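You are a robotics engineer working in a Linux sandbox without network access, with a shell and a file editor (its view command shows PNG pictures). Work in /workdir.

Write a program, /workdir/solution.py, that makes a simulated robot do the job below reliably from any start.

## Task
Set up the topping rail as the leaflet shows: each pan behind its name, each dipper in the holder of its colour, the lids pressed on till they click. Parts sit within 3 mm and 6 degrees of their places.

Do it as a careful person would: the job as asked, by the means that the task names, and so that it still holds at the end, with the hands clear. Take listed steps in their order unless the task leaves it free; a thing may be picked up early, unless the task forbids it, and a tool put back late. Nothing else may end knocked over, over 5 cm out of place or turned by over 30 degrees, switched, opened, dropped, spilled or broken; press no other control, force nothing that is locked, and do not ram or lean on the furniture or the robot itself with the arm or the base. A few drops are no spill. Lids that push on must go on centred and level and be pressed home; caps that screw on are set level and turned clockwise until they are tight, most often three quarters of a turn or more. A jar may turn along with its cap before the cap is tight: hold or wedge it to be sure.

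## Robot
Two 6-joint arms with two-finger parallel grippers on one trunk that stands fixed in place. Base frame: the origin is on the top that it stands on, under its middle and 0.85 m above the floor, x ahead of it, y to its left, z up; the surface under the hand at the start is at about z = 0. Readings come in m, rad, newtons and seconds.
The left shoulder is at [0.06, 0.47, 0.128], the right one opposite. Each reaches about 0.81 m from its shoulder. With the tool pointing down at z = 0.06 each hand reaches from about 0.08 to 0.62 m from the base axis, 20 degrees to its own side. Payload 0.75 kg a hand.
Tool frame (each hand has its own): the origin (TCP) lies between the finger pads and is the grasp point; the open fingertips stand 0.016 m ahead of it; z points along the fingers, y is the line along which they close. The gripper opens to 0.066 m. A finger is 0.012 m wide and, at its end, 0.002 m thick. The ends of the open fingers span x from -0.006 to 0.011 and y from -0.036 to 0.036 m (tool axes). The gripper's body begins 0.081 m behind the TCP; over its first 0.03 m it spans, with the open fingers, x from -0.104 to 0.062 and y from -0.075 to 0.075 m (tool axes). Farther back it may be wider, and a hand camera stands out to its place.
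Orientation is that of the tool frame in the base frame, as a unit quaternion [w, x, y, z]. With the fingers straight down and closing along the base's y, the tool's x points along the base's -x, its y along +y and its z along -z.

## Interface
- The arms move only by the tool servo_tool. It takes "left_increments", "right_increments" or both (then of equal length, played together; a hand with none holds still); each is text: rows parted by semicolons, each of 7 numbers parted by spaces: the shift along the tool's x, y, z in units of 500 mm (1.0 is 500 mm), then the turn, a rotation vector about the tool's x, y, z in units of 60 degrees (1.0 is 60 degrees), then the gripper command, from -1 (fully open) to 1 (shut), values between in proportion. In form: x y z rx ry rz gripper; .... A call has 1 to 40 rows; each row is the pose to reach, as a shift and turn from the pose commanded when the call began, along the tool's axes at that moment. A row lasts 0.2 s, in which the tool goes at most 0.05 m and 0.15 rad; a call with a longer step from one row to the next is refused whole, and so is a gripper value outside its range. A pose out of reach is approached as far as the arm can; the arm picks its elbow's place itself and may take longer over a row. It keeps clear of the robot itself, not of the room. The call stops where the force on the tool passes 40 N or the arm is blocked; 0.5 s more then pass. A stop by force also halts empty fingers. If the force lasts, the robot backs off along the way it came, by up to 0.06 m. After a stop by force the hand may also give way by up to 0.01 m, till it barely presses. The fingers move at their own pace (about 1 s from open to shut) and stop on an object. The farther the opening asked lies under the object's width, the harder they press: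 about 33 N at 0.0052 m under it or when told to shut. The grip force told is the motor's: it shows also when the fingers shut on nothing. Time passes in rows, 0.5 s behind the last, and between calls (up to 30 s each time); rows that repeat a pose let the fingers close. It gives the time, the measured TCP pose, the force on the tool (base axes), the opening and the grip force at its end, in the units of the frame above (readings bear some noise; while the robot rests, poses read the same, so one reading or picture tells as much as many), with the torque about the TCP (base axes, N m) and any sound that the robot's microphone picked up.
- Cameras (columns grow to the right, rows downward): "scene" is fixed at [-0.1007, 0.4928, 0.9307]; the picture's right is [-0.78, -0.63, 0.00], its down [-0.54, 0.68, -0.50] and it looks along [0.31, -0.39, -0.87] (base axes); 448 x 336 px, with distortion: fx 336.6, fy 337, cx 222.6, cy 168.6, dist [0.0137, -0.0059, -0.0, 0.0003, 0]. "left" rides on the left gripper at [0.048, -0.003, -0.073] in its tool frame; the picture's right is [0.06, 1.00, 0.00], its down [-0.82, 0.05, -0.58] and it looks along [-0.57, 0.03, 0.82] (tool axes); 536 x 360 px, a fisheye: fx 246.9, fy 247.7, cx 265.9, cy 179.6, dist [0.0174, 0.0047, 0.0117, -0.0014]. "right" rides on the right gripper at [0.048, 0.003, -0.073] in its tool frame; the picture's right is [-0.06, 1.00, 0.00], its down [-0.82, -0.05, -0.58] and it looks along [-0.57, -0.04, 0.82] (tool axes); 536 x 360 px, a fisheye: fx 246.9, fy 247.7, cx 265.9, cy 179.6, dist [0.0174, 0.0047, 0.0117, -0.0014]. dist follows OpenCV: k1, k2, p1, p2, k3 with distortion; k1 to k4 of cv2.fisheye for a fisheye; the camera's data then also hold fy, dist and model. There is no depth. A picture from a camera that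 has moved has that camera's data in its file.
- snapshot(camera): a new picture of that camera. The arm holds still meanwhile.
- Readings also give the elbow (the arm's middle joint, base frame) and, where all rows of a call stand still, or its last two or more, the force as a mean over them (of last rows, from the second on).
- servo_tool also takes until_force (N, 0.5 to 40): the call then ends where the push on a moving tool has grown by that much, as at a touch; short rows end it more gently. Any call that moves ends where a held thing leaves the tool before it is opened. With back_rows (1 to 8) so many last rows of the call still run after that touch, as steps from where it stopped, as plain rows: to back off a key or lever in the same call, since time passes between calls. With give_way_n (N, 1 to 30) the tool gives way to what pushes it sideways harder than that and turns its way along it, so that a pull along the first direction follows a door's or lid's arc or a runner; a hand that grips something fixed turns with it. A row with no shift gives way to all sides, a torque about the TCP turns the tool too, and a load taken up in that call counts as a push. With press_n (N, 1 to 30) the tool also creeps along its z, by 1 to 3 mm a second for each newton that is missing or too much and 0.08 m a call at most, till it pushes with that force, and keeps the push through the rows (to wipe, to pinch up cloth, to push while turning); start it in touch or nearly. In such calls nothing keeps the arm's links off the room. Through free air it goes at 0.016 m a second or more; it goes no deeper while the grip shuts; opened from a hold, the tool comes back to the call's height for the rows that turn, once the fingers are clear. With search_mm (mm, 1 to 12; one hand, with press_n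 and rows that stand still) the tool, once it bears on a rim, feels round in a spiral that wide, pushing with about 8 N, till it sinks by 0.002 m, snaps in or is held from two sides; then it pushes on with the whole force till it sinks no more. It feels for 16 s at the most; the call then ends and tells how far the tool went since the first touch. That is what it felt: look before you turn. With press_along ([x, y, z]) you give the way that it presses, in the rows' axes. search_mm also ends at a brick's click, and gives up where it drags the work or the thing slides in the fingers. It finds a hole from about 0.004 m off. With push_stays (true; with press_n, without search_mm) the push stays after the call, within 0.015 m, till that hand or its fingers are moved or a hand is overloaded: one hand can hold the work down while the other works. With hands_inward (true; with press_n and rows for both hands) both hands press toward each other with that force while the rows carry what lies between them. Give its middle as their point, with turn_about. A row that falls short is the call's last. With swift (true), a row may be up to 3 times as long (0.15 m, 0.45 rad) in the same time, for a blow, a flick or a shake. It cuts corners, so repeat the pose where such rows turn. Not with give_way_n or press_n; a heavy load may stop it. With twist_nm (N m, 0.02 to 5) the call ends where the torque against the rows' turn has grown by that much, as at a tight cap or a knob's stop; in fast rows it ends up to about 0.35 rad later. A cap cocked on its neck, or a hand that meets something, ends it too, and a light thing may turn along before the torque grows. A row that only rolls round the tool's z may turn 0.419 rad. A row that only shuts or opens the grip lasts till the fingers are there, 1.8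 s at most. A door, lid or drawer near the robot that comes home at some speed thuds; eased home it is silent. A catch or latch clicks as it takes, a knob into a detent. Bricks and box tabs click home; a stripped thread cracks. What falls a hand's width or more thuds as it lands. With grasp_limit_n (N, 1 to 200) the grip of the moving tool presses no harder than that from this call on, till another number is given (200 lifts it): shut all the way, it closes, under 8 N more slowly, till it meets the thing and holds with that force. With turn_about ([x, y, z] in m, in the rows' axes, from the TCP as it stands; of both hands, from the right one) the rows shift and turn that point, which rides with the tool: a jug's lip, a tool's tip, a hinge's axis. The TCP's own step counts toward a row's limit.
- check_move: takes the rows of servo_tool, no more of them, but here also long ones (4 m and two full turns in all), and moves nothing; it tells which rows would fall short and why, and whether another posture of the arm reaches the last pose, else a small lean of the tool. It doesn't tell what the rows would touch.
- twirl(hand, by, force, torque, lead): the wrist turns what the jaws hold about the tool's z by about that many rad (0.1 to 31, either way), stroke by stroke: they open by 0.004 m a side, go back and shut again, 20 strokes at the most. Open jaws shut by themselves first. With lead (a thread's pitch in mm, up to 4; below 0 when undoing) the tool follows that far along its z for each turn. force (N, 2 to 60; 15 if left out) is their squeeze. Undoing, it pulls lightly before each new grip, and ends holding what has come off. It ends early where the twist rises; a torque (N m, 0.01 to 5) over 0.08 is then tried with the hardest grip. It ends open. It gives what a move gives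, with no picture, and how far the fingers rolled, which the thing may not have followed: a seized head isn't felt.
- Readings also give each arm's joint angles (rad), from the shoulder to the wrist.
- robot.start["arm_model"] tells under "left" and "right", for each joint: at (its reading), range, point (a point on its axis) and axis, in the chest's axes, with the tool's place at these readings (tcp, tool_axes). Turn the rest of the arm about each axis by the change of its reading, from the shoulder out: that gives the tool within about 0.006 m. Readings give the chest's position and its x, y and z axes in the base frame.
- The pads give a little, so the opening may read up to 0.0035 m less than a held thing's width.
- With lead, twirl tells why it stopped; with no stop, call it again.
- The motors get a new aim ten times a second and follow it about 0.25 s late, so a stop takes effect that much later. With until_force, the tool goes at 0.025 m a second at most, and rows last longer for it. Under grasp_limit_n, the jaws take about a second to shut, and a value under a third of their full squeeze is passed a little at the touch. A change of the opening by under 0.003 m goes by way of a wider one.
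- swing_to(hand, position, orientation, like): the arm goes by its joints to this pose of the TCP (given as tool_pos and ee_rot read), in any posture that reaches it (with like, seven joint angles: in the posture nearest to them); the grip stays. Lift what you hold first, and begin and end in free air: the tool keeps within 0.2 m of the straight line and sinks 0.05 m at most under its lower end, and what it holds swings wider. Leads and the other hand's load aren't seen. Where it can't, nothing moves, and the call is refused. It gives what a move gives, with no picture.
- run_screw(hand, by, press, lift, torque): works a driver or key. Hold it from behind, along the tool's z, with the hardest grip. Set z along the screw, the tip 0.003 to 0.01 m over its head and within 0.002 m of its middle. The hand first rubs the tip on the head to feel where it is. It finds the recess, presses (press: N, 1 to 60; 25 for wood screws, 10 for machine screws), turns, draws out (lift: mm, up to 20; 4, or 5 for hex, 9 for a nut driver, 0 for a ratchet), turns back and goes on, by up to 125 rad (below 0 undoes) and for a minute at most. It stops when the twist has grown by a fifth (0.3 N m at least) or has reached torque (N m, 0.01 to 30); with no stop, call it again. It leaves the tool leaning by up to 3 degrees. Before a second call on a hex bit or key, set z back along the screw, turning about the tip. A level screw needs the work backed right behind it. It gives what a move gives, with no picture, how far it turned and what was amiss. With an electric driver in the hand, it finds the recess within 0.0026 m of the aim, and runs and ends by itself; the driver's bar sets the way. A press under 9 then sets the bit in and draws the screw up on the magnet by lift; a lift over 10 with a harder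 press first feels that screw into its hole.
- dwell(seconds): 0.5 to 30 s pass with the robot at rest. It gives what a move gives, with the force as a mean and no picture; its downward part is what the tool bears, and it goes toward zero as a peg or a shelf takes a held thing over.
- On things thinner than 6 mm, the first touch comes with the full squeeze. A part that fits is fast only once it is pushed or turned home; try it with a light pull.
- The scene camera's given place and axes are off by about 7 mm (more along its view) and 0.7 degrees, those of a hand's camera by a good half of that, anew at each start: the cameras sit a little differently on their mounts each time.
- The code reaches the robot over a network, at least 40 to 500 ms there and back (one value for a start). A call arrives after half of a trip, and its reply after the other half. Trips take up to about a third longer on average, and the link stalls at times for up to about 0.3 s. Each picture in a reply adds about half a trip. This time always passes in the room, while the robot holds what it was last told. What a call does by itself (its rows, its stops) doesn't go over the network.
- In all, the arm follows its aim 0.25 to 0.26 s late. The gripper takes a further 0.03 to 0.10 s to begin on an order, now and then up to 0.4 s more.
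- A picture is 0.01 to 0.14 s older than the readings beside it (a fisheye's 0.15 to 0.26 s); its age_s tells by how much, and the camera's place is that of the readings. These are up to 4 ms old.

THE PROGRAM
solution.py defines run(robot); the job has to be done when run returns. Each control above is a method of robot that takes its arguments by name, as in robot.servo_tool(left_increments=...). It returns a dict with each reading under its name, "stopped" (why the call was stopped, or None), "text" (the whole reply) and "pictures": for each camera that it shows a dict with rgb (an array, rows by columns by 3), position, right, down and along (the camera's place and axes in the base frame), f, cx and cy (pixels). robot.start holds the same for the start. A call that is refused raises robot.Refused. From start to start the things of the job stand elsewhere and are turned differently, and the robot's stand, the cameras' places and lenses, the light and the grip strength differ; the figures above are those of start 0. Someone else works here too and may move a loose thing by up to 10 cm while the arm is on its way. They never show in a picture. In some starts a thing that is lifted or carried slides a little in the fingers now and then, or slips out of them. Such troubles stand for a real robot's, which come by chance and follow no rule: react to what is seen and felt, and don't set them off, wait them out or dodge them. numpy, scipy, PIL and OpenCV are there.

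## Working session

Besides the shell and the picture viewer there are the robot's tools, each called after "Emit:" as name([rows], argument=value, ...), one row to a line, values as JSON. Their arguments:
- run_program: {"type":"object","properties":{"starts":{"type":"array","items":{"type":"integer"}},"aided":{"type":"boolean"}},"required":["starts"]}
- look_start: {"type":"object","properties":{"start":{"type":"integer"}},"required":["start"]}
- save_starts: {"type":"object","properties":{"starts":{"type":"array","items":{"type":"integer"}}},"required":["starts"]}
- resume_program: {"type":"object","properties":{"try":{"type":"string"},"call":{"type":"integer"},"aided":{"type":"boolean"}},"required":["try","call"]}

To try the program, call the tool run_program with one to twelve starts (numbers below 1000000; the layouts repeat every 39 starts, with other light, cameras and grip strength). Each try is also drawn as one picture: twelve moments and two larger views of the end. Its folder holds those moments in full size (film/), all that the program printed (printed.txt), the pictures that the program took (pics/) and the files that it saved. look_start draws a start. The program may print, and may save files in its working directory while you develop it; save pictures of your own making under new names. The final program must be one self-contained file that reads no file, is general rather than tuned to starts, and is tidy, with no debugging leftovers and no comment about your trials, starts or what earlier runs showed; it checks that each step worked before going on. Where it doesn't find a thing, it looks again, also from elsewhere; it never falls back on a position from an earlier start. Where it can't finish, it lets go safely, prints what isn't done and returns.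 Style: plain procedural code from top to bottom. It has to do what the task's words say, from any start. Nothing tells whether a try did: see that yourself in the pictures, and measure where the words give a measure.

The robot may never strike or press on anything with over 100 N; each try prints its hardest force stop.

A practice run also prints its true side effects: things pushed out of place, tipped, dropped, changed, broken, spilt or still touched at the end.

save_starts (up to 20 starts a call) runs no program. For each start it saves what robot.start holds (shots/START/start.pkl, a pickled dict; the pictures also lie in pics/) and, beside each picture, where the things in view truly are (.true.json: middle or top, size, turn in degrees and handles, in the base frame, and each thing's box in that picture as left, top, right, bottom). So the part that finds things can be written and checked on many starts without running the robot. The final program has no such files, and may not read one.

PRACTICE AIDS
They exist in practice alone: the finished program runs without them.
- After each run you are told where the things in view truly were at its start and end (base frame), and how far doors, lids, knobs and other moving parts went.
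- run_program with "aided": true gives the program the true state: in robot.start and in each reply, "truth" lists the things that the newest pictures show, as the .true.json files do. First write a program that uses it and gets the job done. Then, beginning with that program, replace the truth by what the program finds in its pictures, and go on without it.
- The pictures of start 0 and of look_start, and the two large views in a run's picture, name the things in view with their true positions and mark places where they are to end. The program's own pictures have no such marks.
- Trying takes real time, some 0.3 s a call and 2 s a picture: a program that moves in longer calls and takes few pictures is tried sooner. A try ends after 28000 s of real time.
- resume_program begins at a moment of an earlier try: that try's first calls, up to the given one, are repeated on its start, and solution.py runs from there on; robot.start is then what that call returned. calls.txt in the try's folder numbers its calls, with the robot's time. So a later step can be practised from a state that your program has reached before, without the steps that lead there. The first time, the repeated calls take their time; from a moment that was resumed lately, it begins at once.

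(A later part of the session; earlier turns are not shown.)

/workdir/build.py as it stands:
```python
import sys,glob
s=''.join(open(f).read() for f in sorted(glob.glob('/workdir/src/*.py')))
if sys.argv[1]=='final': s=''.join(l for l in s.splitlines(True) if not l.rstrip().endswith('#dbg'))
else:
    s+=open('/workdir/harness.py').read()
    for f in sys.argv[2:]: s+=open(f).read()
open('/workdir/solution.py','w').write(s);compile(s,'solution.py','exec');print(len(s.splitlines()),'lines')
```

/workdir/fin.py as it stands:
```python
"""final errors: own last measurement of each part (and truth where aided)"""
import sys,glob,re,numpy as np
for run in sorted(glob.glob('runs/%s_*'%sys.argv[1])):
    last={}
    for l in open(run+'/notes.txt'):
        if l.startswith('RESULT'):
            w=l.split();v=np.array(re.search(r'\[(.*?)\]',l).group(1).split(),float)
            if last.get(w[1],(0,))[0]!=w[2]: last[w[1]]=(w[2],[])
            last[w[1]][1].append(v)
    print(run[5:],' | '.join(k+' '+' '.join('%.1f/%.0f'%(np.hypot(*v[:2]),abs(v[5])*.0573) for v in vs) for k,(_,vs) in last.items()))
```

```bash
cd /workdir; grep -v "settle" runs/022_start123/notes.txt | cut -c1-170 | head -60; cat runs/022_start123/printed.txt | tail -3; tail -3 runs/022_start123/calls.txt
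```

```text
  cand dipper black [ 303.1 -264.8   25.8] -101 0.86 0.89 0.84 70.0
  cand dipper black [ 322.7 -269.3    3.3] -94 0.62 0.48 0.44 70.0
  cand dipper black [ 486.8 -303.9   23.7] 75 0.62 0.61 0.58 70.0
  cand dipper black [246.9 -11.9   3.4] -66 0.51 0.42 0.34 8.2
found dipper black [ 303.1 -264.8   25.8] -101 tilt 87.2 1.75
plan dipper [2.5]
MOVE dipper right call 594 [ 303.1 -264.8   25.8] to [-90.  -60.2  22. ] tool [ -0.    6.  102.9] [ 0.   0.7 -0.7] bank 0
locate dipper 598 0.83 [-0.5  0.2 -0.4  0.3  1.8  6.3] [ 302.7 -264.5   25.4]
locate dipper 602 0.83 [-0.6 -0.1 -0.3  0.2  0.6  5.5] [ 302.6 -264.8   25.5]
  down [-0.1  0.4 -0.2  2.6  2.9  3.6]
locate dipper 604 0.81 [ 0.1  0.2 -0.4  1.   4.   3.7] [ 302.6 -264.7   25.1]
shut 0.0149 33.4
hold dipper 607 0.69 [-0.   0.5  0.3 -2.4 -3.9  3.6]
  went 609 [ 0.  -1.6 -1.9  6.3  0.9 -0.7]
hold dipper 610 0.76 [-0.1  0.1 -0.2 -0.9  1.2  0.5]
rail 610 0.66 [ 0.8  0.3  0.4 -0.1 -0.9  1.8]
line up 0 [ 12.4  -0.5 -17.6   6.6  -1.2   1. ]
hold dipper 614 0.70 [ 0.1  0.  -0.  -0.1  0.4  0.1]
hold dipper 614 0.70 [ 0.1  0.  -0.  -0.1  0.4  0.1]
rail 614 0.63 [ 0.1 -0.2  0.3 -0.7 -0.3 -0.1]
line up 1 [-0.1 -0.3 -0.6 -0.4  1.1 -1.2]
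  down [-1.4  0.5 -1.2 -1.   2.6 -0.3] [0.3, 0.6, 4.6]
rail 619 0.71 [-0.5  0.1  0.7  0.6 -2.5 -0.6]
rail 621 0.70 [-1.  -0.6 -0.3 -0.6  0.9 -3.6]
rail 623 0.73 [-0.9  0.1  0.1 -1.7 -0.8  2.3]
rail 626 0.82 [-1.3  0.3  0.2 -0.1  0.7 -1.7]
RESULT dipper 626 4 0.85 [ -0.6  -0.2  -0.    0.    0.  -21. ] 0.85 [ -0.8  -0.2   0.   -0.5  -0.  -33.3]
RESULT dipper 626 4 0.87 [-0.5  0.6 -0.   0.2  0.1 -7.3] 0.87 [ -0.7   1.2  -0.1   5.7   3.  -11.9]
RESULT dipper 626 4 0.79 [ 0.3  1.   0.1  0.3  0.8 -6. ] 0.79 [-0.2  1.5 -0.   6.   9.3 13.5]
RESULT step True
calls 628 cpu 9 MB 216 {'servo_tool': 89, 'snapshot': 22, 'check_move': 3}
626 1327.6 s snapshot
627 1334.7 s servo_tool
628 1338.0 s servo_tool
```

View /workdir/runs/022_start123/film.png

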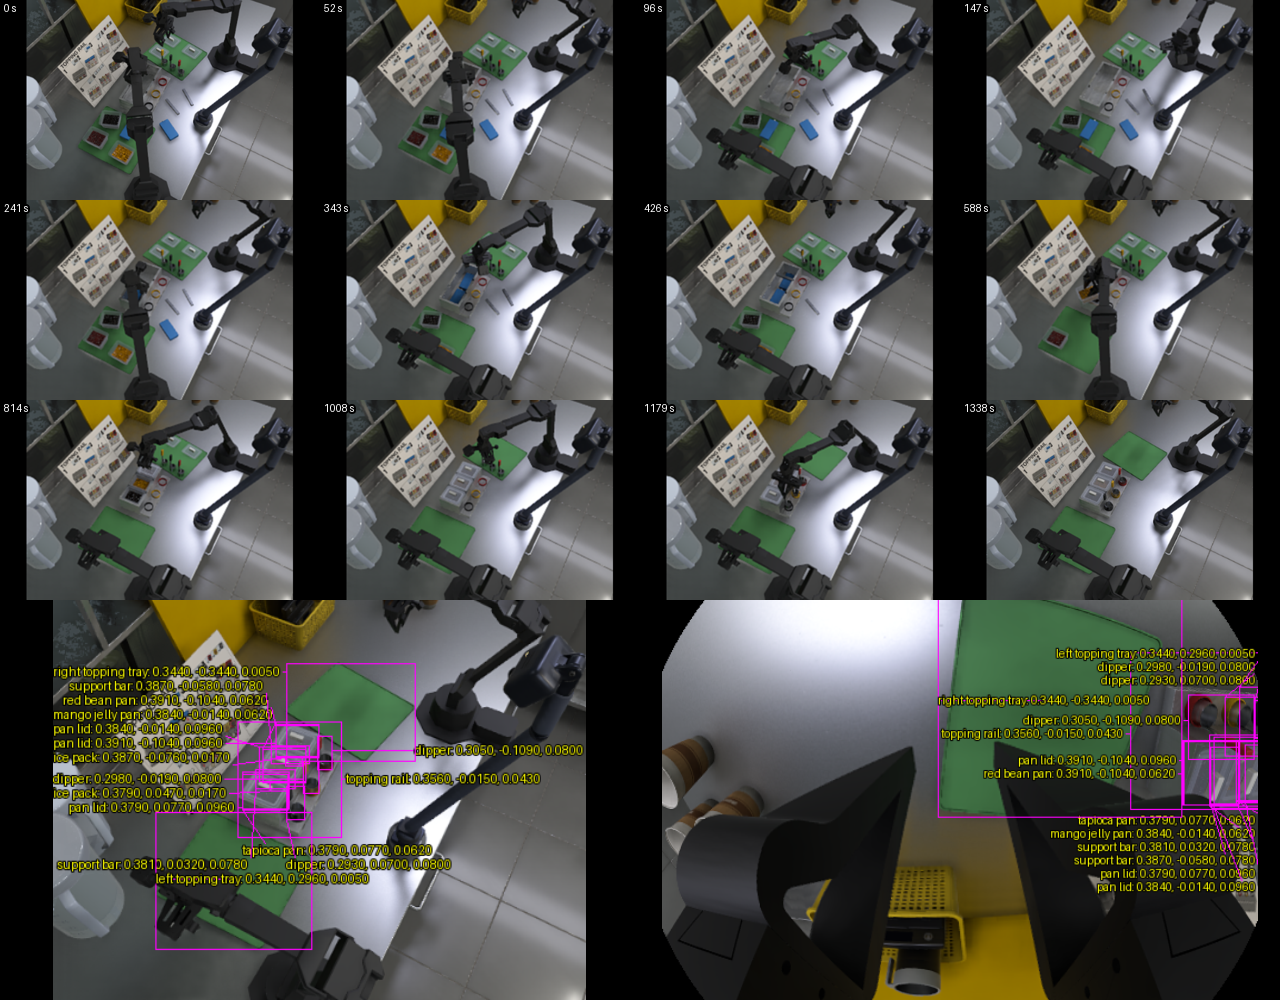

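```bash
cd /workdir
python3 build.py dev
```

```text
1988 lines
```

Emit:
run_program(starts=[141,142,143,144,146,148,149,150,151,152,153,154], aided=true)

```text
start 141: the program ran to its end; ended at 1437 s after 612 calls; force stops 0; side effects: none; picture: runs/023_start141/film.png
truly, at the start (base frame, m): topping rail middle [0.355, -0.065, 0.043], turned -89.0 degrees; tapioca pan middle [0.466, 0.19, 0.033], turned 84.0 degrees; dipper middle [0.287, -0.262, 0.064], turned -90.0 degrees; mango jelly pan middle [0.301, 0.315, 0.033], turned -93.0 degrees; dipper middle [0.349, -0.262, 0.064], turned -90.0 degrees; red bean pan middle [0.456, 0.304, 0.033], turned -90.0 degrees; dipper middle [0.225, -0.262, 0.064], turned -90.0 degrees; ice pack middle [0.34, 0.18, 0.017], turned -91.0 degrees; support bar middle [0.291, -0.369, 0.013], turned 77.0 degrees; ice pack middle [0.141, 0.194, 0.011], turned -79.0 degrees; support bar middle [0.122, -0.117, 0.007], turned -86.0 degrees; pan lid middle [0.433, -0.315, 0.02], turned -90.0 degrees; pan lid middle [0.433, -0.437, 0.02], turned -90.0 degrees; pan lid middle [0.275, -0.445, 0.02], turned -90.0 degrees; left topping tray middle [0.375, 0.245, 0.005], turned -91.0 degrees; right topping tray middle [0.345, -0.365, 0.005], turned -90.0 degrees
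truly, at the end (base frame, m): topping rail middle [0.355, -0.065, 0.043], turned -89.0 degrees; tapioca pan middle [0.38, 0.025, 0.062], turned 91.0 degrees; dipper middle [0.294, 0.024, 0.08], turned -89.0 degrees; mango jelly pan middle [0.381, -0.066, 0.062], turned -89.0 degrees; dipper middle [0.297, -0.066, 0.08], turned -89.0 degrees; red bean pan middle [0.385, -0.156, 0.062], turned 91.0 degrees; dipper middle [0.299, -0.156, 0.08], turned -89.0 degrees; support bar middle [0.384, -0.11, 0.078], turned -89.0 degrees; support bar middle [0.381, -0.02, 0.078], turned 91.0 degrees; pan lid middle [0.385, -0.156, 0.096], turned 91.0 degrees; pan lid middle [0.38, 0.025, 0.096], turned 91.0 degrees; pan lid middle [0.381, -0.066, 0.096], turned 91.0 degrees; right topping tray middle [0.345, -0.365, 0.005], turned -90.0 degrees; left topping tray middle [0.375, 0.245, 0.005], turned -91.0 degrees; water pitcher middle [0.599, 0.494, 0.15], turned -111.0 degrees
truly, parts that move: coffee scale tare key slides from 0 (shut) to 2 (open) mm: -0 at the start, -0 to -0 on the way, -0 at the end; middle bench drawer slides from 0 (shut) to 340 (open) mm: 0 at the start, 0 to 0 on the way, 0 at the end
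The rail is set up.

start 142: the program ran to its end; ended at 1364 s after 581 calls; force stops 0; side effects: none; picture: runs/023_start142/film.png
truly, at the start (base frame, m): topping rail middle [0.351, -0.052, 0.043], turned -89.0 degrees; tapioca pan middle [0.455, 0.193, 0.033], turned -67.0 degrees; dipper middle [0.293, -0.251, 0.064], turned -92.0 degrees; mango jelly pan middle [0.267, 0.335, 0.033], turned -86.0 degrees; dipper middle [0.355, -0.254, 0.064], turned -92.0 degrees; red bean pan middle [0.441, 0.313, 0.033], turned -88.0 degrees; dipper middle [0.231, -0.248, 0.064], turned -92.0 degrees; ice pack middle [0.123, 0.176, 0.011], turned -95.0 degrees; support bar middle [0.412, -0.581, 0.007], turned -78.0 degrees; ice pack middle [0.157, -0.02, 0.011], turned 55.0 degrees; support bar middle [0.139, -0.246, 0.007], turned 90.0 degrees; pan lid middle [0.437, -0.31, 0.02], turned -92.0 degrees; pan lid middle [0.432, -0.432, 0.02], turned -92.0 degrees; pan lid middle [0.274, -0.433, 0.02], turned -92.0 degrees; right topping tray middle [0.347, -0.356, 0.005], turned -92.0 degrees; left topping tray middle [0.362, 0.252, 0.005], turned -89.0 degrees
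truly, at the end (base frame, m): topping rail middle [0.351, -0.052, 0.043], turned -89.0 degrees; tapioca pan middle [0.376, 0.037, 0.062], turned -89.0 degrees; dipper middle [0.291, 0.037, 0.08], turned -90.0 degrees; mango jelly pan middle [0.378, -0.052, 0.062], turned 91.0 degrees; dipper middle [0.294, -0.053, 0.08], turned -90.0 degrees; red bean pan middle [0.38, -0.142, 0.062], turned 91.0 degrees; dipper middle [0.295, -0.144, 0.08], turned -88.0 degrees; support bar middle [0.379, -0.097, 0.078], turned 91.0 degrees; support bar middle [0.378, -0.007, 0.078], turned 91.0 degrees; pan lid middle [0.38, -0.142, 0.096], turned 90.0 degrees; pan lid middle [0.376, 0.037, 0.096], turned 91.0 degrees; pan lid middle [0.378, -0.052, 0.096], turned 91.0 degrees; right topping tray middle [0.347, -0.356, 0.005], turned -92.0 degrees; water pitcher lid middle [0.616, 0.488, 0.288], turned -111.0 degrees; left topping tray middle [0.362, 0.252, 0.005], turned -89.0 degrees; water pitcher middle [0.599, 0.494, 0.15], turned -111.0 degrees
truly, parts that move: coffee scale tare key slides from 0 (shut) to 2 (open) mm: -0 at the start, -0 to -0 on the way, -0 at the end; middle bench drawer slides from 0 (shut) to 340 (open) mm: 0 at the start, 0 to 0 on the way, 0 at the end
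The rail is set up.

start 143: the program ran to its end; ended at 1329 s after 616 calls; force stops 0; side effects: none; picture: runs/023_start143/film.png
truly, at the start (base frame, m): topping rail middle [0.347, -0.064, 0.043], turned -85.0 degrees; tapioca pan middle [0.444, 0.196, 0.033], turned -85.0 degrees; dipper middle [0.287, -0.262, 0.064], turned -90.0 degrees; mango jelly pan middle [0.285, 0.345, 0.033], turned -110.0 degrees; dipper middle [0.349, -0.262, 0.064], turned -90.0 degrees; red bean pan middle [0.439, 0.326, 0.033], turned -86.0 degrees; dipper middle [0.225, -0.262, 0.064], turned -90.0 degrees; ice pack middle [0.157, 0.055, 0.011], turned -175.0 degrees; support bar middle [0.275, -0.32, 0.013], turned -90.0 degrees; ice pack middle [0.134, -0.12, 0.011], turned -50.0 degrees; support bar middle [0.405, -0.611, 0.007], turned 111.0 degrees; pan lid middle [0.433, -0.315, 0.02], turned -90.0 degrees; pan lid middle [0.433, -0.437, 0.02], turned -90.0 degrees; pan lid middle [0.275, -0.445, 0.02], turned -90.0 degrees; right topping tray middle [0.345, -0.365, 0.005], turned -90.0 degrees; left topping tray middle [0.361, 0.263, 0.005], turned -87.0 degrees
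truly, at the end (base frame, m): topping rail middle [0.347, -0.064, 0.043], turned -85.0 degrees; tapioca pan middle [0.368, 0.027, 0.062], turned -85.0 degrees; dipper middle [0.282, 0.019, 0.08], turned -85.0 degrees; mango jelly pan middle [0.376, -0.062, 0.062], turned 95.0 degrees; dipper middle [0.289, -0.069, 0.08], turned -85.0 degrees; red bean pan middle [0.383, -0.153, 0.062], turned 95.0 degrees; dipper middle [0.297, -0.16, 0.08], turned -84.0 degrees; support bar middle [0.379, -0.106, 0.078], turned -85.0 degrees; support bar middle [0.37, -0.017, 0.078], turned -85.0 degrees; pan lid middle [0.383, -0.153, 0.096], turned 95.0 degrees; pan lid middle [0.368, 0.027, 0.096], turned 95.0 degrees; pan lid middle [0.376, -0.062, 0.096], turned 95.0 degrees; right topping tray middle [0.345, -0.365, 0.005], turned -90.0 degrees; left topping tray middle [0.361, 0.263, 0.005], turned -87.0 degrees; water pitcher lid middle [0.616, 0.488, 0.288], turned -111.0 degrees; water pitcher middle [0.599, 0.494, 0.15], turned -111.0 degrees
truly, parts that move: coffee scale tare key slides from 0 (shut) to 2 (open) mm: -0 at the start, -0 to -0 on the way, -0 at the end; middle bench drawer slides from 0 (shut) to 340 (open) mm: 0 at the start, 0 to 0 on the way, 0 at the end
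The rail is set up.

start 144: the program ran to its end; ended at 1327 s after 562 calls; force stops 0; side effects: none; picture: runs/023_start144/film.png
truly, at the start (base frame, m): topping rail middle [0.378, -0.012, 0.043], turned -88.0 degrees; tapioca pan middle [0.42, 0.215, 0.033], turned -90.0 degrees; dipper middle [0.297, -0.228, 0.064], turned -87.0 degrees; mango jelly pan middle [0.269, 0.359, 0.033], turned -94.0 degrees; dipper middle [0.359, -0.225, 0.064], turned -87.0 degrees; red bean pan middle [0.437, 0.334, 0.033], turned -177.0 degrees; dipper middle [0.235, -0.23, 0.064], turned -87.0 degrees; ice pack middle [0.305, 0.223, 0.017], turned -92.0 degrees; support bar middle [0.287, -0.286, 0.013], turned -87.0 degrees; ice pack middle [0.102, -0.013, 0.011], turned -102.0 degrees; support bar middle [0.222, -0.064, 0.007], turned -173.0 degrees; pan lid middle [0.445, -0.274, 0.02], turned -87.0 degrees; pan lid middle [0.451, -0.396, 0.02], turned -87.0 degrees; pan lid middle [0.293, -0.411, 0.02], turned -87.0 degrees; left topping tray middle [0.342, 0.287, 0.005], turned -92.0 degrees; right topping tray middle [0.359, -0.328, 0.005], turned -87.0 degrees
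truly, at the end (base frame, m): topping rail middle [0.378, -0.012, 0.043], turned -88.0 degrees; tapioca pan middle [0.401, 0.078, 0.062], turned -88.0 degrees; dipper middle [0.315, 0.076, 0.08], turned -88.0 degrees; mango jelly pan middle [0.406, -0.012, 0.062], turned 92.0 degrees; dipper middle [0.319, -0.016, 0.08], turned -87.0 degrees; red bean pan middle [0.409, -0.102, 0.062], turned -88.0 degrees; dipper middle [0.324, -0.104, 0.08], turned -87.0 degrees; support bar middle [0.404, 0.034, 0.078], turned -87.0 degrees; support bar middle [0.408, -0.056, 0.078], turned -88.0 degrees; pan lid middle [0.406, -0.012, 0.096], turned -87.0 degrees; pan lid middle [0.401, 0.078, 0.096], turned -88.0 degrees; pan lid middle [0.409, -0.102, 0.096], turned 93.0 degrees; right topping tray middle [0.359, -0.328, 0.005], turned -87.0 degrees; left topping tray middle [0.342, 0.287, 0.005], turned -92.0 degrees; water pitcher lid middle [0.616, 0.538, 0.288], turned -111.0 degrees; water pitcher middle [0.599, 0.544, 0.15], turned -111.0 degrees
truly, parts that move: coffee scale tare key slides from 0 (shut) to 2 (open) mm: -0 at the start, -0 to -0 on the way, -0 at the end; coffee scale power key slides from 0 (shut) to 2 (open) mm: -0 at the start, -0 to -0 on the way, -0 at the end; middle bench drawer slides from 0 (shut) to 340 (open) mm: 0 at the start, 0 to 0 on the way, 0 at the end; pocket scale tare key slides from 0 (shut) to 2 (open) mm: -0 at the start, -0 to -0 on the way, -0 at the end
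The rail is set up.

start 146: the program ran to its end; ended at 1526 s after 676 calls; force stops 0; side effects: none; picture: runs/023_start146/film.png
truly, at the start (base frame, m): topping rail middle [0.365, 0.036, 0.043], turned -94.0 degrees; tapioca pan middle [0.425, 0.275, 0.033], turned -88.0 degrees; dipper middle [0.287, -0.162, 0.064], turned -90.0 degrees; mango jelly pan middle [0.27, 0.415, 0.033], turned -92.0 degrees; dipper middle [0.349, -0.162, 0.064], turned -90.0 degrees; red bean pan middle [0.425, 0.405, 0.033], turned -89.0 degrees; dipper middle [0.225, -0.162, 0.064], turned -90.0 degrees; ice pack middle [0.31, 0.28, 0.017], turned -90.0 degrees; support bar middle [0.14, -0.197, 0.007], turned 155.0 degrees; ice pack middle [0.131, 0.058, 0.011], turned 150.0 degrees; support bar middle [0.319, -0.479, 0.007], turned -65.0 degrees; pan lid middle [0.45, -0.207, 0.02], turned -2.0 degrees; pan lid middle [0.433, -0.337, 0.02], turned -90.0 degrees; pan lid middle [0.275, -0.345, 0.02], turned -90.0 degrees; right topping tray middle [0.345, -0.265, 0.005], turned -90.0 degrees; left topping tray middle [0.345, 0.345, 0.005], turned -90.0 degrees
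truly, at the end (base frame, m): topping rail middle [0.365, 0.036, 0.043], turned -94.0 degrees; tapioca pan middle [0.398, 0.126, 0.062], turned 87.0 degrees; dipper middle [0.314, 0.129, 0.08], turned -93.0 degrees; mango jelly pan middle [0.392, 0.034, 0.062], turned 86.0 degrees; dipper middle [0.307, 0.041, 0.08], turned -94.0 degrees; red bean pan middle [0.385, -0.057, 0.062], turned 86.0 degrees; dipper middle [0.3, -0.05, 0.08], turned -93.0 degrees; ice pack middle [0.395, 0.096, 0.017], turned -94.0 degrees; support bar middle [0.395, 0.079, 0.078], turned -94.0 degrees; support bar middle [0.389, -0.011, 0.078], turned 86.0 degrees; pan lid middle [0.385, -0.057, 0.096], turned -94.0 degrees; pan lid middle [0.398, 0.126, 0.096], turned 87.0 degrees; pan lid middle [0.392, 0.034, 0.096], turned -94.0 degrees; left topping tray middle [0.345, 0.345, 0.005], turned -90.0 degrees; right topping tray middle [0.345, -0.265, 0.005], turned -90.0 degrees; water pitcher lid middle [0.616, 0.588, 0.288], turned -111.0 degrees
truly, parts that move: middle bench drawer slides from 0 (shut) to 340 (open) mm: 0 at the start, 0 to 0 on the way, 0 at the end; coffee scale power key slides from 0 (shut) to 2 (open) mm: -0 at the start, -0 to -0 on the way, -0 at the end; coffee scale tare key slides from 0 (shut) to 2 (open) mm: -0 at the start, -0 to -0 on the way, -0 at the end
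The rail is set up.

start 148: the program ran to its end; ended at 1550 s after 733 calls; force stops 0; side effects: none; picture: runs/023_start148/film.png
truly, at the start (base frame, m): topping rail middle [0.366, -0.017, 0.043], turned -92.0 degrees; tapioca pan middle [0.466, 0.214, 0.033], turned 69.0 degrees; dipper middle [0.3, -0.217, 0.064], turned -93.0 degrees; mango jelly pan middle [0.289, 0.358, 0.033], turned -89.0 degrees; dipper middle [0.362, -0.22, 0.064], turned -93.0 degrees; red bean pan middle [0.444, 0.356, 0.033], turned -86.0 degrees; dipper middle [0.238, -0.214, 0.064], turned -93.0 degrees; ice pack middle [0.128, 0.219, 0.011], turned -67.0 degrees; support bar middle [0.091, -0.13, 0.007], turned -167.0 degrees; ice pack middle [0.145, 0.045, 0.011], turned 151.0 degrees; support bar middle [0.283, -0.316, 0.013], turned -93.0 degrees; pan lid middle [0.443, -0.277, 0.02], turned -93.0 degrees; pan lid middle [0.438, -0.399, 0.02], turned -93.0 degrees; pan lid middle [0.276, -0.382, 0.02], turned -94.0 degrees; right topping tray middle [0.353, -0.323, 0.005], turned -93.0 degrees; left topping tray middle [0.367, 0.292, 0.005], turned -87.0 degrees
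truly, at the end (base frame, m): topping rail middle [0.366, -0.017, 0.043], turned -92.0 degrees; tapioca pan middle [0.396, 0.071, 0.062], turned 88.0 degrees; dipper middle [0.31, 0.075, 0.08], turned -92.0 degrees; mango jelly pan middle [0.395, -0.017, 0.062], turned 88.0 degrees; dipper middle [0.308, -0.014, 0.08], turned -93.0 degrees; red bean pan middle [0.389, -0.107, 0.062], turned 88.0 degrees; dipper middle [0.306, -0.104, 0.08], turned -91.0 degrees; support bar middle [0.396, 0.027, 0.078], turned -92.0 degrees; support bar middle [0.392, -0.063, 0.078], turned -92.0 degrees; pan lid middle [0.389, -0.107, 0.096], turned 88.0 degrees; pan lid middle [0.396, 0.071, 0.096], turned -92.0 degrees; pan lid middle [0.395, -0.017, 0.096], turned 88.0 degrees; right topping tray middle [0.353, -0.323, 0.005], turned -93.0 degrees; left topping tray middle [0.367, 0.292, 0.005], turned -87.0 degrees; water pitcher lid middle [0.616, 0.538, 0.288], turned -111.0 degrees; water pitcher middle [0.599, 0.544, 0.15], turned -111.0 degrees
truly, parts that move: coffee scale tare key slides from 0 (shut) to 2 (open) mm: -0 at the start, -0 to -0 on the way, -0 at the end; coffee scale power key slides from 0 (shut) to 2 (open) mm: -0 at the start, -0 to -0 on the way, -0 at the end; middle bench drawer slides from 0 (shut) to 340 (open) mm: 0 at the start, 0 to 0 on the way, 0 at the end
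The rail is set up.

start 149: the program ran to its end; ended at 1382 s after 603 calls; force stops 0; side effects: none; picture: runs/023_start149/film.png
truly, at the start (base frame, m): topping rail middle [0.32, -0.021, 0.043], turned -89.0 degrees; tapioca pan middle [0.445, 0.24, 0.033], turned -84.0 degrees; dipper middle [0.284, -0.259, 0.064], turned -82.0 degrees; mango jelly pan middle [0.28, 0.368, 0.033], turned -88.0 degrees; dipper middle [0.346, -0.251, 0.064], turned -82.0 degrees; red bean pan middle [0.436, 0.369, 0.033], turned -85.0 degrees; dipper middle [0.223, -0.267, 0.064], turned -82.0 degrees; ice pack middle [0.33, 0.236, 0.017], turned -86.0 degrees; support bar middle [0.28, -0.318, 0.013], turned -82.0 degrees; ice pack middle [0.134, 0.058, 0.011], turned 118.0 degrees; support bar middle [0.137, -0.135, 0.007], turned 47.0 degrees; pan lid middle [0.436, -0.293, 0.02], turned -82.0 degrees; pan lid middle [0.452, -0.414, 0.02], turned -82.0 degrees; pan lid middle [0.296, -0.442, 0.02], turned -82.0 degrees; right topping tray middle [0.355, -0.354, 0.005], turned -82.0 degrees; left topping tray middle [0.36, 0.304, 0.005], turned -86.0 degrees
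truly, at the end (base frame, m): topping rail middle [0.32, -0.021, 0.043], turned -89.0 degrees; tapioca pan middle [0.345, 0.069, 0.062], turned 92.0 degrees; dipper middle [0.26, 0.068, 0.08], turned -88.0 degrees; mango jelly pan middle [0.347, -0.022, 0.062], turned 92.0 degrees; dipper middle [0.261, -0.023, 0.08], turned -88.0 degrees; red bean pan middle [0.35, -0.112, 0.062], turned 92.0 degrees; dipper middle [0.265, -0.113, 0.08], turned -88.0 degrees; support bar middle [0.347, 0.025, 0.078], turned -89.0 degrees; support bar middle [0.349, -0.066, 0.078], turned -88.0 degrees; pan lid middle [0.35, -0.112, 0.096], turned 92.0 degrees; pan lid middle [0.345, 0.069, 0.096], turned 91.0 degrees; pan lid middle [0.347, -0.022, 0.096], turned 92.0 degrees; right topping tray middle [0.355, -0.354, 0.005], turned -82.0 degrees; left topping tray middle [0.36, 0.304, 0.005], turned -86.0 degrees; water pitcher lid middle [0.616, 0.538, 0.288], turned -111.0 degrees; water pitcher middle [0.599, 0.544, 0.15], turned -111.0 degrees
truly, parts that move: middle bench drawer slides from 0 (shut) to 340 (open) mm: 0 at the start, 0 to 0 on the way, 0 at the end; pocket scale tare key slides from 0 (shut) to 2 (open) mm: -0 at the start, -0 to -0 on the way, -0 at the end; coffee scale power key slides from 0 (shut) to 2 (open) mm: -0 at the start, -0 to -0 on the way, -0 at the end; coffee scale tare key slides from 0 (shut) to 2 (open) mm: -0 at the start, -0 to -0 on the way, -0 at the end
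The rail is set up.

start 150: the program ran to its end; ended at 1548 s after 687 calls; force stops 0; side effects: none; picture: runs/023_start150/film.png
truly, at the start (base frame, m): topping rail middle [0.291, -0.11, 0.043], turned -90.0 degrees; tapioca pan middle [0.404, 0.17, 0.033], turned -84.0 degrees; dipper middle [0.27, -0.323, 0.064], turned -93.0 degrees; mango jelly pan middle [0.239, 0.299, 0.033], turned -88.0 degrees; dipper middle [0.332, -0.326, 0.064], turned -93.0 degrees; red bean pan middle [0.395, 0.3, 0.033], turned -85.0 degrees; dipper middle [0.209, -0.319, 0.064], turned -93.0 degrees; ice pack middle [0.469, -0.044, 0.011], turned 87.0 degrees; support bar middle [0.239, -0.393, 0.013], turned 122.0 degrees; ice pack middle [0.113, 0.005, 0.011], turned -97.0 degrees; support bar middle [0.467, -0.221, 0.007], turned -2.0 degrees; pan lid middle [0.413, -0.384, 0.02], turned -93.0 degrees; pan lid middle [0.389, -0.498, 0.02], turned -86.0 degrees; pan lid middle [0.248, -0.505, 0.02], turned -93.0 degrees; water pitcher lid middle [0.616, 0.438, 0.288], turned -111.0 degrees; water pitcher middle [0.599, 0.444, 0.15], turned -111.0 degrees
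truly, at the end (base frame, m): topping rail middle [0.291, -0.11, 0.043], turned -90.0 degrees; tapioca pan middle [0.318, -0.021, 0.062], turned -90.0 degrees; dipper middle [0.232, -0.021, 0.08], turned -90.0 degrees; mango jelly pan middle [0.318, -0.112, 0.062], turned 90.0 degrees; dipper middle [0.234, -0.111, 0.08], turned -91.0 degrees; red bean pan middle [0.319, -0.2, 0.062], turned 90.0 degrees; dipper middle [0.234, -0.201, 0.08], turned -90.0 degrees; support bar middle [0.318, -0.066, 0.078], turned -90.0 degrees; ice pack middle [0.317, -0.05, 0.017], turned -89.0 degrees; support bar middle [0.319, -0.156, 0.078], turned 90.0 degrees; pan lid middle [0.319, -0.2, 0.096], turned 90.0 degrees; pan lid middle [0.318, -0.112, 0.096], turned 90.0 degrees; pan lid middle [0.318, -0.021, 0.096], turned 90.0 degrees; right topping tray middle [0.322, -0.429, 0.005], turned -93.0 degrees; water pitcher lid middle [0.616, 0.438, 0.288], turned -111.0 degrees; left topping tray middle [0.319, 0.234, 0.005], turned -86.0 degrees
truly, parts that move: middle bench drawer slides from 0 (shut) to 340 (open) mm: 0 at the start, 0 to 0 on the way, 0 at the end; coffee scale tare key slides from 0 (shut) to 2 (open) mm: -0 at the start, -0 to -0 on the way, -0 at the end; right bench drawer slides from 0 (shut) to 340 (open) mm: 0 at the start, 0 to 0 on the way, 0 at the end
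The rail is set up.

start 151: the program ran to its end; ended at 1324 s after 611 calls; force stops 0; side effects: none; picture: runs/023_start151/film.png
truly, at the start (base frame, m): topping rail middle [0.354, 0.03, 0.043], turned -89.0 degrees; tapioca pan middle [0.416, 0.302, 0.033], turned -80.0 degrees; dipper middle [0.297, -0.18, 0.064], turned -89.0 degrees; mango jelly pan middle [0.244, 0.419, 0.033], turned -84.0 degrees; dipper middle [0.359, -0.179, 0.064], turned -89.0 degrees; red bean pan middle [0.399, 0.43, 0.033], turned -81.0 degrees; dipper middle [0.235, -0.182, 0.064], turned -89.0 degrees; ice pack middle [0.302, 0.291, 0.017], turned -82.0 degrees; support bar middle [0.131, -0.212, 0.007], turned -148.0 degrees; ice pack middle [0.146, -0.013, 0.011], turned -49.0 degrees; support bar middle [0.279, -0.281, 0.013], turned 95.0 degrees; pan lid middle [0.445, -0.229, 0.02], turned -89.0 degrees; pan lid middle [0.448, -0.351, 0.02], turned -89.0 degrees; pan lid middle [0.29, -0.363, 0.02], turned -89.0 degrees; right topping tray middle [0.358, -0.282, 0.005], turned -89.0 degrees; topping rail leaflet middle [0.648, 0.073, 0.133], turned -92.0 degrees
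truly, at the end (base frame, m): topping rail middle [0.354, 0.03, 0.043], turned -89.0 degrees; tapioca pan middle [0.38, 0.12, 0.062], turned 91.0 degrees; dipper middle [0.296, 0.119, 0.08], turned -89.0 degrees; mango jelly pan middle [0.382, 0.029, 0.062], turned 91.0 degrees; dipper middle [0.298, 0.029, 0.08], turned -89.0 degrees; red bean pan middle [0.383, -0.06, 0.062], turned -89.0 degrees; dipper middle [0.298, -0.061, 0.08], turned -88.0 degrees; ice pack middle [0.381, 0.09, 0.017], turned -88.0 degrees; support bar middle [0.381, 0.075, 0.078], turned -89.0 degrees; ice pack middle [0.383, -0.035, 0.017], turned -90.0 degrees; support bar middle [0.383, -0.015, 0.078], turned 91.0 degrees; pan lid middle [0.383, -0.06, 0.096], turned -89.0 degrees; pan lid middle [0.38, 0.12, 0.096], turned 90.0 degrees; pan lid middle [0.382, 0.029, 0.096], turned -89.0 degrees; left topping tray middle [0.328, 0.36, 0.005], turned -82.0 degrees; right topping tray middle [0.358, -0.282, 0.005], turned -89.0 degrees
truly, parts that move: middle bench drawer slides from 0 (shut) to 340 (open) mm: 0 at the start, 0 to 0 on the way, 0 at the end; coffee scale power key slides from 0 (shut) to 2 (open) mm: -0 at the start, -0 to -0 on the way, -0 at the end; coffee scale tare key slides from 0 (shut) to 2 (open) mm: -0 at the start, -0 to -0 on the way, -0 at the end
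The rail is set up.

start 152: the program ran to its end; ended at 1340 s after 626 calls; force stops 0; side effects: none; picture: runs/023_start152/film.png
truly, at the start (base frame, m): topping rail middle [0.343, 0.032, 0.043], turned -87.0 degrees; tapioca pan middle [0.433, 0.295, 0.033], turned -82.0 degrees; dipper middle [0.314, -0.166, 0.064], turned -90.0 degrees; mango jelly pan middle [0.249, 0.429, 0.033], turned 139.0 degrees; dipper middle [0.376, -0.166, 0.064], turned -90.0 degrees; red bean pan middle [0.42, 0.425, 0.033], turned -83.0 degrees; dipper middle [0.252, -0.167, 0.064], turned -90.0 degrees; ice pack middle [0.318, 0.288, 0.017], turned -84.0 degrees; support bar middle [0.51, -0.042, 0.007], turned 178.0 degrees; ice pack middle [0.14, 0.09, 0.011], turned -39.0 degrees; support bar middle [0.346, -0.512, 0.007], turned 55.0 degrees; pan lid middle [0.46, -0.218, 0.02], turned -90.0 degrees; pan lid middle [0.461, -0.34, 0.02], turned -90.0 degrees; pan lid middle [0.303, -0.349, 0.02], turned -90.0 degrees; right topping tray middle [0.372, -0.269, 0.005], turned -90.0 degrees; left topping tray middle [0.346, 0.357, 0.005], turned -84.0 degrees
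truly, at the end (base frame, m): topping rail middle [0.343, 0.032, 0.043], turned -87.0 degrees; tapioca pan middle [0.367, 0.121, 0.062], turned 93.0 degrees; dipper middle [0.282, 0.117, 0.08], turned -87.0 degrees; mango jelly pan middle [0.37, 0.031, 0.062], turned 93.0 degrees; dipper middle [0.285, 0.03, 0.08], turned -88.0 degrees; red bean pan middle [0.374, -0.057, 0.062], turned 93.0 degrees; dipper middle [0.289, -0.062, 0.08], turned -87.0 degrees; support bar middle [0.368, 0.077, 0.078], turned 93.0 degrees; support bar middle [0.373, -0.013, 0.078], turned -87.0 degrees; pan lid middle [0.37, 0.031, 0.096], turned -87.0 degrees; pan lid middle [0.374, -0.057, 0.096], turned -87.0 degrees; pan lid middle [0.367, 0.121, 0.096], turned -87.0 degrees; left topping tray middle [0.346, 0.357, 0.005], turned -84.0 degrees; right topping tray middle [0.372, -0.269, 0.005], turned -90.0 degrees; water pitcher lid middle [0.616, 0.588, 0.288], turned -111.0 degrees; water pitcher middle [0.599, 0.594, 0.15], turned -111.0 degrees
truly, parts that move: middle bench drawer slides from 0 (shut) to 340 (open) mm: 0 at the start, 0 to 0 on the way, 0 at the end; coffee scale power key slides from 0 (shut) to 2 (open) mm: -0 at the start, -0 to -0 on the way, -0 at the end; coffee scale tare key slides from 0 (shut) to 2 (open) mm: -0 at the start, -0 to -0 on the way, -0 at the end; pocket scale power key slides from 0 (shut) to 2 (open) mm: -0 at the start, -0 to -0 on the way, -0 at the end
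The rail is set up.

start 153: the program ran to its end; ended at 1343 s after 594 calls; force stops 0; side effects: none; picture: runs/023_start153/film.png
truly, at the start (base frame, m): topping rail middle [0.327, 0.034, 0.043], turned -95.0 degrees; tapioca pan middle [0.428, 0.292, 0.033], turned -91.0 degrees; dipper middle [0.303, -0.188, 0.064], turned -97.0 degrees; mango jelly pan middle [0.282, 0.441, 0.033], turned -95.0 degrees; dipper middle [0.364, -0.195, 0.064], turned -97.0 degrees; red bean pan middle [0.436, 0.422, 0.033], turned -92.0 degrees; dipper middle [0.241, -0.18, 0.064], turned -97.0 degrees; ice pack middle [0.104, -0.006, 0.011], turned 71.0 degrees; support bar middle [0.495, -0.047, 0.007], turned 142.0 degrees; ice pack middle [0.269, 0.318, 0.017], turned -17.0 degrees; support bar middle [0.279, -0.286, 0.013], turned -97.0 degrees; pan lid middle [0.441, -0.258, 0.02], turned -97.0 degrees; pan lid middle [0.414, -0.385, 0.02], turned -87.0 degrees; pan lid middle [0.269, -0.368, 0.02], turned -97.0 degrees; left topping tray middle [0.352, 0.367, 0.005], turned -93.0 degrees; right topping tray middle [0.348, -0.297, 0.005], turned -97.0 degrees
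truly, at the end (base frame, m): topping rail middle [0.327, 0.034, 0.043], turned -95.0 degrees; tapioca pan middle [0.362, 0.121, 0.062], turned 85.0 degrees; dipper middle [0.276, 0.13, 0.08], turned -95.0 degrees; mango jelly pan middle [0.354, 0.031, 0.062], turned 86.0 degrees; dipper middle [0.27, 0.039, 0.08], turned -95.0 degrees; red bean pan middle [0.347, -0.059, 0.062], turned 86.0 degrees; dipper middle [0.261, -0.051, 0.08], turned -94.0 degrees; ice pack middle [0.349, -0.032, 0.017], turned -94.0 degrees; support bar middle [0.358, 0.077, 0.078], turned -95.0 degrees; ice pack middle [0.359, 0.093, 0.017], turned -95.0 degrees; support bar middle [0.35, -0.014, 0.078], turned 85.0 degrees; pan lid middle [0.347, -0.059, 0.096], turned 86.0 degrees; pan lid middle [0.354, 0.031, 0.096], turned 85.0 degrees; pan lid middle [0.362, 0.121, 0.096], turned -95.0 degrees; left topping tray middle [0.352, 0.367, 0.005], turned -93.0 degrees; right topping tray middle [0.348, -0.297, 0.005], turned -97.0 degrees
truly, parts that move: coffee scale tare key slides from 0 (shut) to 2 (open) mm: -0 at the start, -0 to -0 on the way, -0 at the end; coffee scale power key slides from 0 (shut) to 2 (open) mm: -0 at the start, -0 to -0 on the way, -0 at the end
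The rail is set up.

start 154: the program ran to its end; ended at 3199 s after 1114 calls; force stops 0; side effects: none; picture: runs/023_start154/film.png
truly, at the start (base frame, m): topping rail middle [0.293, -0.065, 0.043], turned -85.0 degrees; tapioca pan middle [0.361, 0.183, 0.033], turned -85.0 degrees; dipper middle [0.24, -0.268, 0.064], turned -89.0 degrees; mango jelly pan middle [0.213, 0.325, 0.033], turned 148.0 degrees; dipper middle [0.302, -0.267, 0.064], turned -89.0 degrees; red bean pan middle [0.355, 0.313, 0.033], turned -86.0 degrees; dipper middle [0.178, -0.27, 0.064], turned -89.0 degrees; ice pack middle [0.246, 0.182, 0.017], turned -87.0 degrees; support bar middle [0.449, -0.073, 0.007], turned 11.0 degrees; ice pack middle [0.022, -0.146, 0.011], turned -108.0 degrees; support bar middle [0.107, -0.302, 0.007], turned -8.0 degrees; pan lid middle [0.387, -0.318, 0.02], turned -89.0 degrees; pan lid middle [0.39, -0.44, 0.02], turned -89.0 degrees; pan lid middle [0.232, -0.451, 0.02], turned -89.0 degrees; water pitcher lid middle [0.566, 0.488, 0.288], turned -111.0 degrees; water pitcher middle [0.549, 0.494, 0.15], turned -111.0 degrees
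truly, at the end (base frame, m): topping rail middle [0.293, -0.065, 0.043], turned -85.0 degrees; tapioca pan middle [0.361, 0.183, 0.033], turned -85.0 degrees; dipper middle [0.24, -0.268, 0.064], turned -89.0 degrees; mango jelly pan middle [0.213, 0.325, 0.033], turned 148.0 degrees; dipper middle [0.302, -0.267, 0.064], turned -89.0 degrees; red bean pan middle [0.355, 0.313, 0.033], turned -86.0 degrees; dipper middle [0.178, -0.27, 0.064], turned -89.0 degrees; ice pack middle [0.315, -0.002, 0.017], turned -85.0 degrees; support bar middle [0.449, -0.073, 0.007], turned 11.0 degrees; ice pack middle [0.328, -0.128, 0.017], turned -84.0 degrees; support bar middle [0.099, -0.357, 0.007], turned -8.0 degrees; pan lid middle [0.387, -0.318, 0.02], turned -89.0 degrees; pan lid middle [0.39, -0.44, 0.02], turned -89.0 degrees; pan lid middle [0.232, -0.451, 0.02], turned -89.0 degrees; right topping tray middle [0.301, -0.37, 0.005], turned -89.0 degrees; water pitcher lid middle [0.566, 0.488, 0.288], turned -111.0 degrees
truly, parts that move: coffee scale tare key slides from 0 (shut) to 2 (open) mm: -0 at the start, -0 to -0 on the way, -0 at the end; pocket scale tare key slides from 0 (shut) to 2 (open) mm: -0 at the start, -0 to -0 on the way, -0 at the end; middle bench drawer slides from 0 (shut) to 340 (open) mm: 0 at the start, 0 to 0 on the way, 0 at the end; coffee scale power key slides from 0 (shut) to 2 (open) mm: -0 at the start, -0 to -0 on the way, -0 at the end; pocket scale power key slides from 0 (shut) to 2 (open) mm: -0 at the start, -0 to -0 on the way, -0 at the end
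Giving up, as a bar isn't to be seen.
Not in place: bar, bar, black pan, yellow pan, red pan, lid, lid, lid, black dipper, yellow dipper, red dipper.
```

```bash
cd /workdir; export OMP_NUM_THREADS=1 OPENBLAS_NUM_THREADS=1; python3 fin.py 023 2>&1 | cut -c1-220; for s in 141 142 143 144 146 148 149 150 151 152 153; do echo "== $s"; grep -E "^(TROUBLE|FORGET|RETRY|MISPLACED|STOP|closer|Traceback)" runs/023_start$s/notes.txt | cut -c1-110; done; echo; grep -E "^(TROUBLE|FORGET|RETRY|MISPLACED|STOP|closer|found|MOVE|plan|relay|REACH)" runs/023_start154/notes.txt | cut -c1-150 | sed -n '13,60p'
```

```text
023_start141 pack 1.6/0 1.5/0 | bar 1.4/0 1.1/0 | pan 1.0/0 0.8/0 0.6/0 | lid 1.7/0 1.5/0 0.0/0 | dipper 0.7/2 1.6/1 1.6/1
023_start142 pack 1.5/1 0.1/0 | bar 1.4/0 1.2/0 | pan 0.6/1 0.3/1 0.6/0 | lid 1.0/1 0.2/0 1.3/0 | dipper 0.6/1 1.7/4 1.7/0
023_start143 pack 0.6/0 1.5/1 | bar 1.1/1 1.0/0 | pan 1.7/0 0.9/0 1.3/0 | lid 1.4/0 1.7/0 1.9/0 | dipper 1.3/1 1.3/1 0.5/1
023_start144 pack 1.3/1 1.6/0 | bar 1.5/0 1.0/0 | pan 0.8/1 1.2/0 1.3/0 | lid 1.8/0 1.3/0 0.6/0 | dipper 0.7/1 1.6/0 0.8/2
023_start146 pack 0.7/0 1.6/0 | bar 1.3/0 0.9/0 | pan 1.2/1 0.9/0 1.0/0 | lid 0.5/0 1.8/0 1.2/0 | dipper 1.8/1 1.2/2 0.7/0
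023_start148 pack 0.6/0 1.6/1 | bar 0.8/0 1.4/0 | pan 0.8/0 1.4/0 0.6/0 | lid 1.2/0 1.4/0 0.9/0 | dipper 0.9/2 1.5/2 1.8/1
023_start149 pack 0.8/0 1.6/1 | bar 1.3/0 1.2/0 | pan 0.7/0 1.0/0 0.9/0 | lid 1.3/1 1.5/1 0.3/0 | dipper 0.9/0 1.7/1 1.4/0
023_start150 pack 1.6/1 1.0/0 | bar 0.7/0 1.4/0 | pan 0.9/0 | lid 1.6/0 0.9/0 0.8/0 | dipper 1.0/1 1.0/3 0.8/3
023_start151 pack 0.3/1 0.3/1 | bar 1.0/1 1.5/0 | pan 0.4/0 0.4/0 0.3/0 | lid 1.1/0 1.8/1 0.6/1 | dipper 1.8/0 2.2/2 0.7/0
023_start152 pack 0.3/0 1.1/0 | bar 1.0/0 1.2/0 | pan 1.4/0 1.1/0 0.8/0 | lid 1.3/0 1.8/0 1.2/0 | dipper 1.5/1 1.1/1 0.8/2
023_start153 pack 1.6/0 1.4/1 | bar 0.9/0 1.2/0 | pan 1.2/0 0.6/0 1.1/0 | lid 0.2/0 0.4/0 1.6/0 | dipper 1.1/1
023_start154 pack 0.4/0 1.6/1
== 141
closer pan black [470.  188.    6.2] 0.87 4 0.88
RETRY bar 187
FORGET bar None [ 123.8 -118.1   -1.6]
TROUBLE 211 the bar isn't where it was
closer bar None [137.4 -35.1   1.2] 0.83 4 0.83
== 142
== 143
FORGET pan yellow [135.  -0.   0.]
TROUBLE 296 the pan isn't where it was
== 144
closer lid None [ 452.2 -394.5    6.8] 0.88 4 0.89
== 146
MISPLACED dipper
== 148
MISPLACED bar
FORGET pan red [135.  -0.   0.]
TROUBLE 389 the pan isn't where it was
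MISPLACED dipper
MISPLACED dipper
== 149
RETRY pan 281
FORGET pan red [135.  -0.   0.]
TROUBLE 330 the pan isn't where it was
== 150
closer bar None [ 467.6 -217.4    3.1] 0.77 4 0.78
FORGET pack None [469.9 -42.9   0.3]
TROUBLE 104 the pack isn't where it was
== 151
FORGET pan black [417.2 303.2   5.6]
TROUBLE 244 the pan isn't where it was
== 152
closer bar None [512.7 -45.4   0.8] 0.75 4 0.77
TROUBLE 351 the pan can't be set in with this grip
== 153
FORGET pack None [104.   -7.9   0.2]
TROUBLE 121 the pack isn't where it was

found bar None [ 111.2 -300.     2.5] 172 tilt 0.1 1.77
closer bar None [452.3 -72.3   1. ] 0.75 4 0.76
found bar None [452.3 -72.3   1. ] 12 tilt 0.7 0.75
plan pack [1.2 3.4 1.2 1.1]
MOVE pack right call 97 [  26.7 -141.7    1.1] to [62.6 27.3  6. ] tool [39.7  0.  26.3] [-0.1  0.  -1. ] bank 0
plan pack [1.2]
MOVE pack left call 134 [249.  186.3   6.3] to [-62.6  27.3   6. ] tool [-41.8   0.   26.3] [ 0.3 -0.  -1. ] bank 0
plan bar [0.2 0.2 0.7 0.7]
REACH 28 right hand w (row 17: the arm would meet the robot's body; short by 0.005 m and 0.0 rad; another posture of the a
MOVE bar right call 169 [ 111.2 -300.     2.5] to [-45.   27.3  71. ] tool [ 0.  21.5 20. ] [ 0.  0. -1.] bank 0
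FORGET bar None [ 110.5 -301.5    2. ]
TROUBLE 176 the bar isn't where it was
found pan black [364.1 184.6   5.4] 95 tilt 0.1 1.92
found pan yellow [216.5 327.    5.4] 148 tilt 0.6 1.92
found pan red [357.3 313.9   6. ] 94 tilt 0.9 2.14
found lid None [ 390.2 -315.6    7.5] 91 tilt 0.8 1.95
found lid None [ 235.4 -449.4    8.2] 91 tilt 1.0 1.89
found lid None [ 392.9 -437.7    7.5] 91 tilt 0.3 1.86
found dipper black [ 241.5 -265.7    6.8] -92 tilt 0.3 1.73
found dipper yellow [ 303.8 -263.9    6.4] -91 tilt 0.5 2.03
found dipper red [ 179.9 -267.2    6.5] -90 tilt 0.5 2.01
closer bar None [452.  -71.9   2.3] 0.69 4 0.71
closer bar None [115.1 312.9  -5.2] 0.55 4 0.57
closer bar None [ 613.  -575.9    7.6] 0.58 4 0.59
closer bar None [ 654.9 -616.1    7.3] 0.57 4 0.61
closer bar None [ 299.1 -131.6   16.7] 0.59 4 0.52
closer bar None [286.1   2.8  13.8] 0.56 4 0.44
closer bar None [350.8   8.7  14. ] 0.53 4 0.55
closer bar None [ 365.5 -123.2   11.5] 0.51 4 0.47
closer bar None [284.1   3.   19.5] 0.61 4 0.66
closer bar None [452.  -72.4   1.6] 0.73 4 0.73
found bar None [452.  -72.4   1.6] 12 tilt 0.6 0.73
closer bar None [ 612.7 -639.1   -1.7] 0.55 4 0.67
closer bar None [ 569.8 -698.6   -1.5] 0.68 4 0.67
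closer bar None [ 633.3 -615.5   -4.5] 0.54 2 0.67
closer bar None [287.8   4.5  19.1] 0.66 4 0.70
closer bar None [ 364.6 -123.    13.6] 0.56 4 0.59
closer bar None [287.8   0.8  24.3] 0.59 4 0.58
closer bar None [ 609.3 -624.5    6.9] 0.63 4 0.69
closer bar None [ 636.6 -613.1    1. ] 0.65 4 0.57
closer bar None [287.    4.5  17.7] 0.63 4 0.54
closer bar None [ 365.  -122.8   13.1] 0.60 4 0.50
closer bar None [290.9 -29.6  22.4] 0.59 4 0.41
TROUBLE 502 a bar isn't to be seen
found pan black [364.  184.6   5.4] 95 tilt 0.1 1.92
found pan yellow [216.4 326.9   5.4] 148 tilt 0.6 1.92
found pan red [356.9 314.    6.1] 94 tilt 1.3 2.14
found lid None [ 390.2 -315.7    7.6] 91 tilt 0.8 1.92
```

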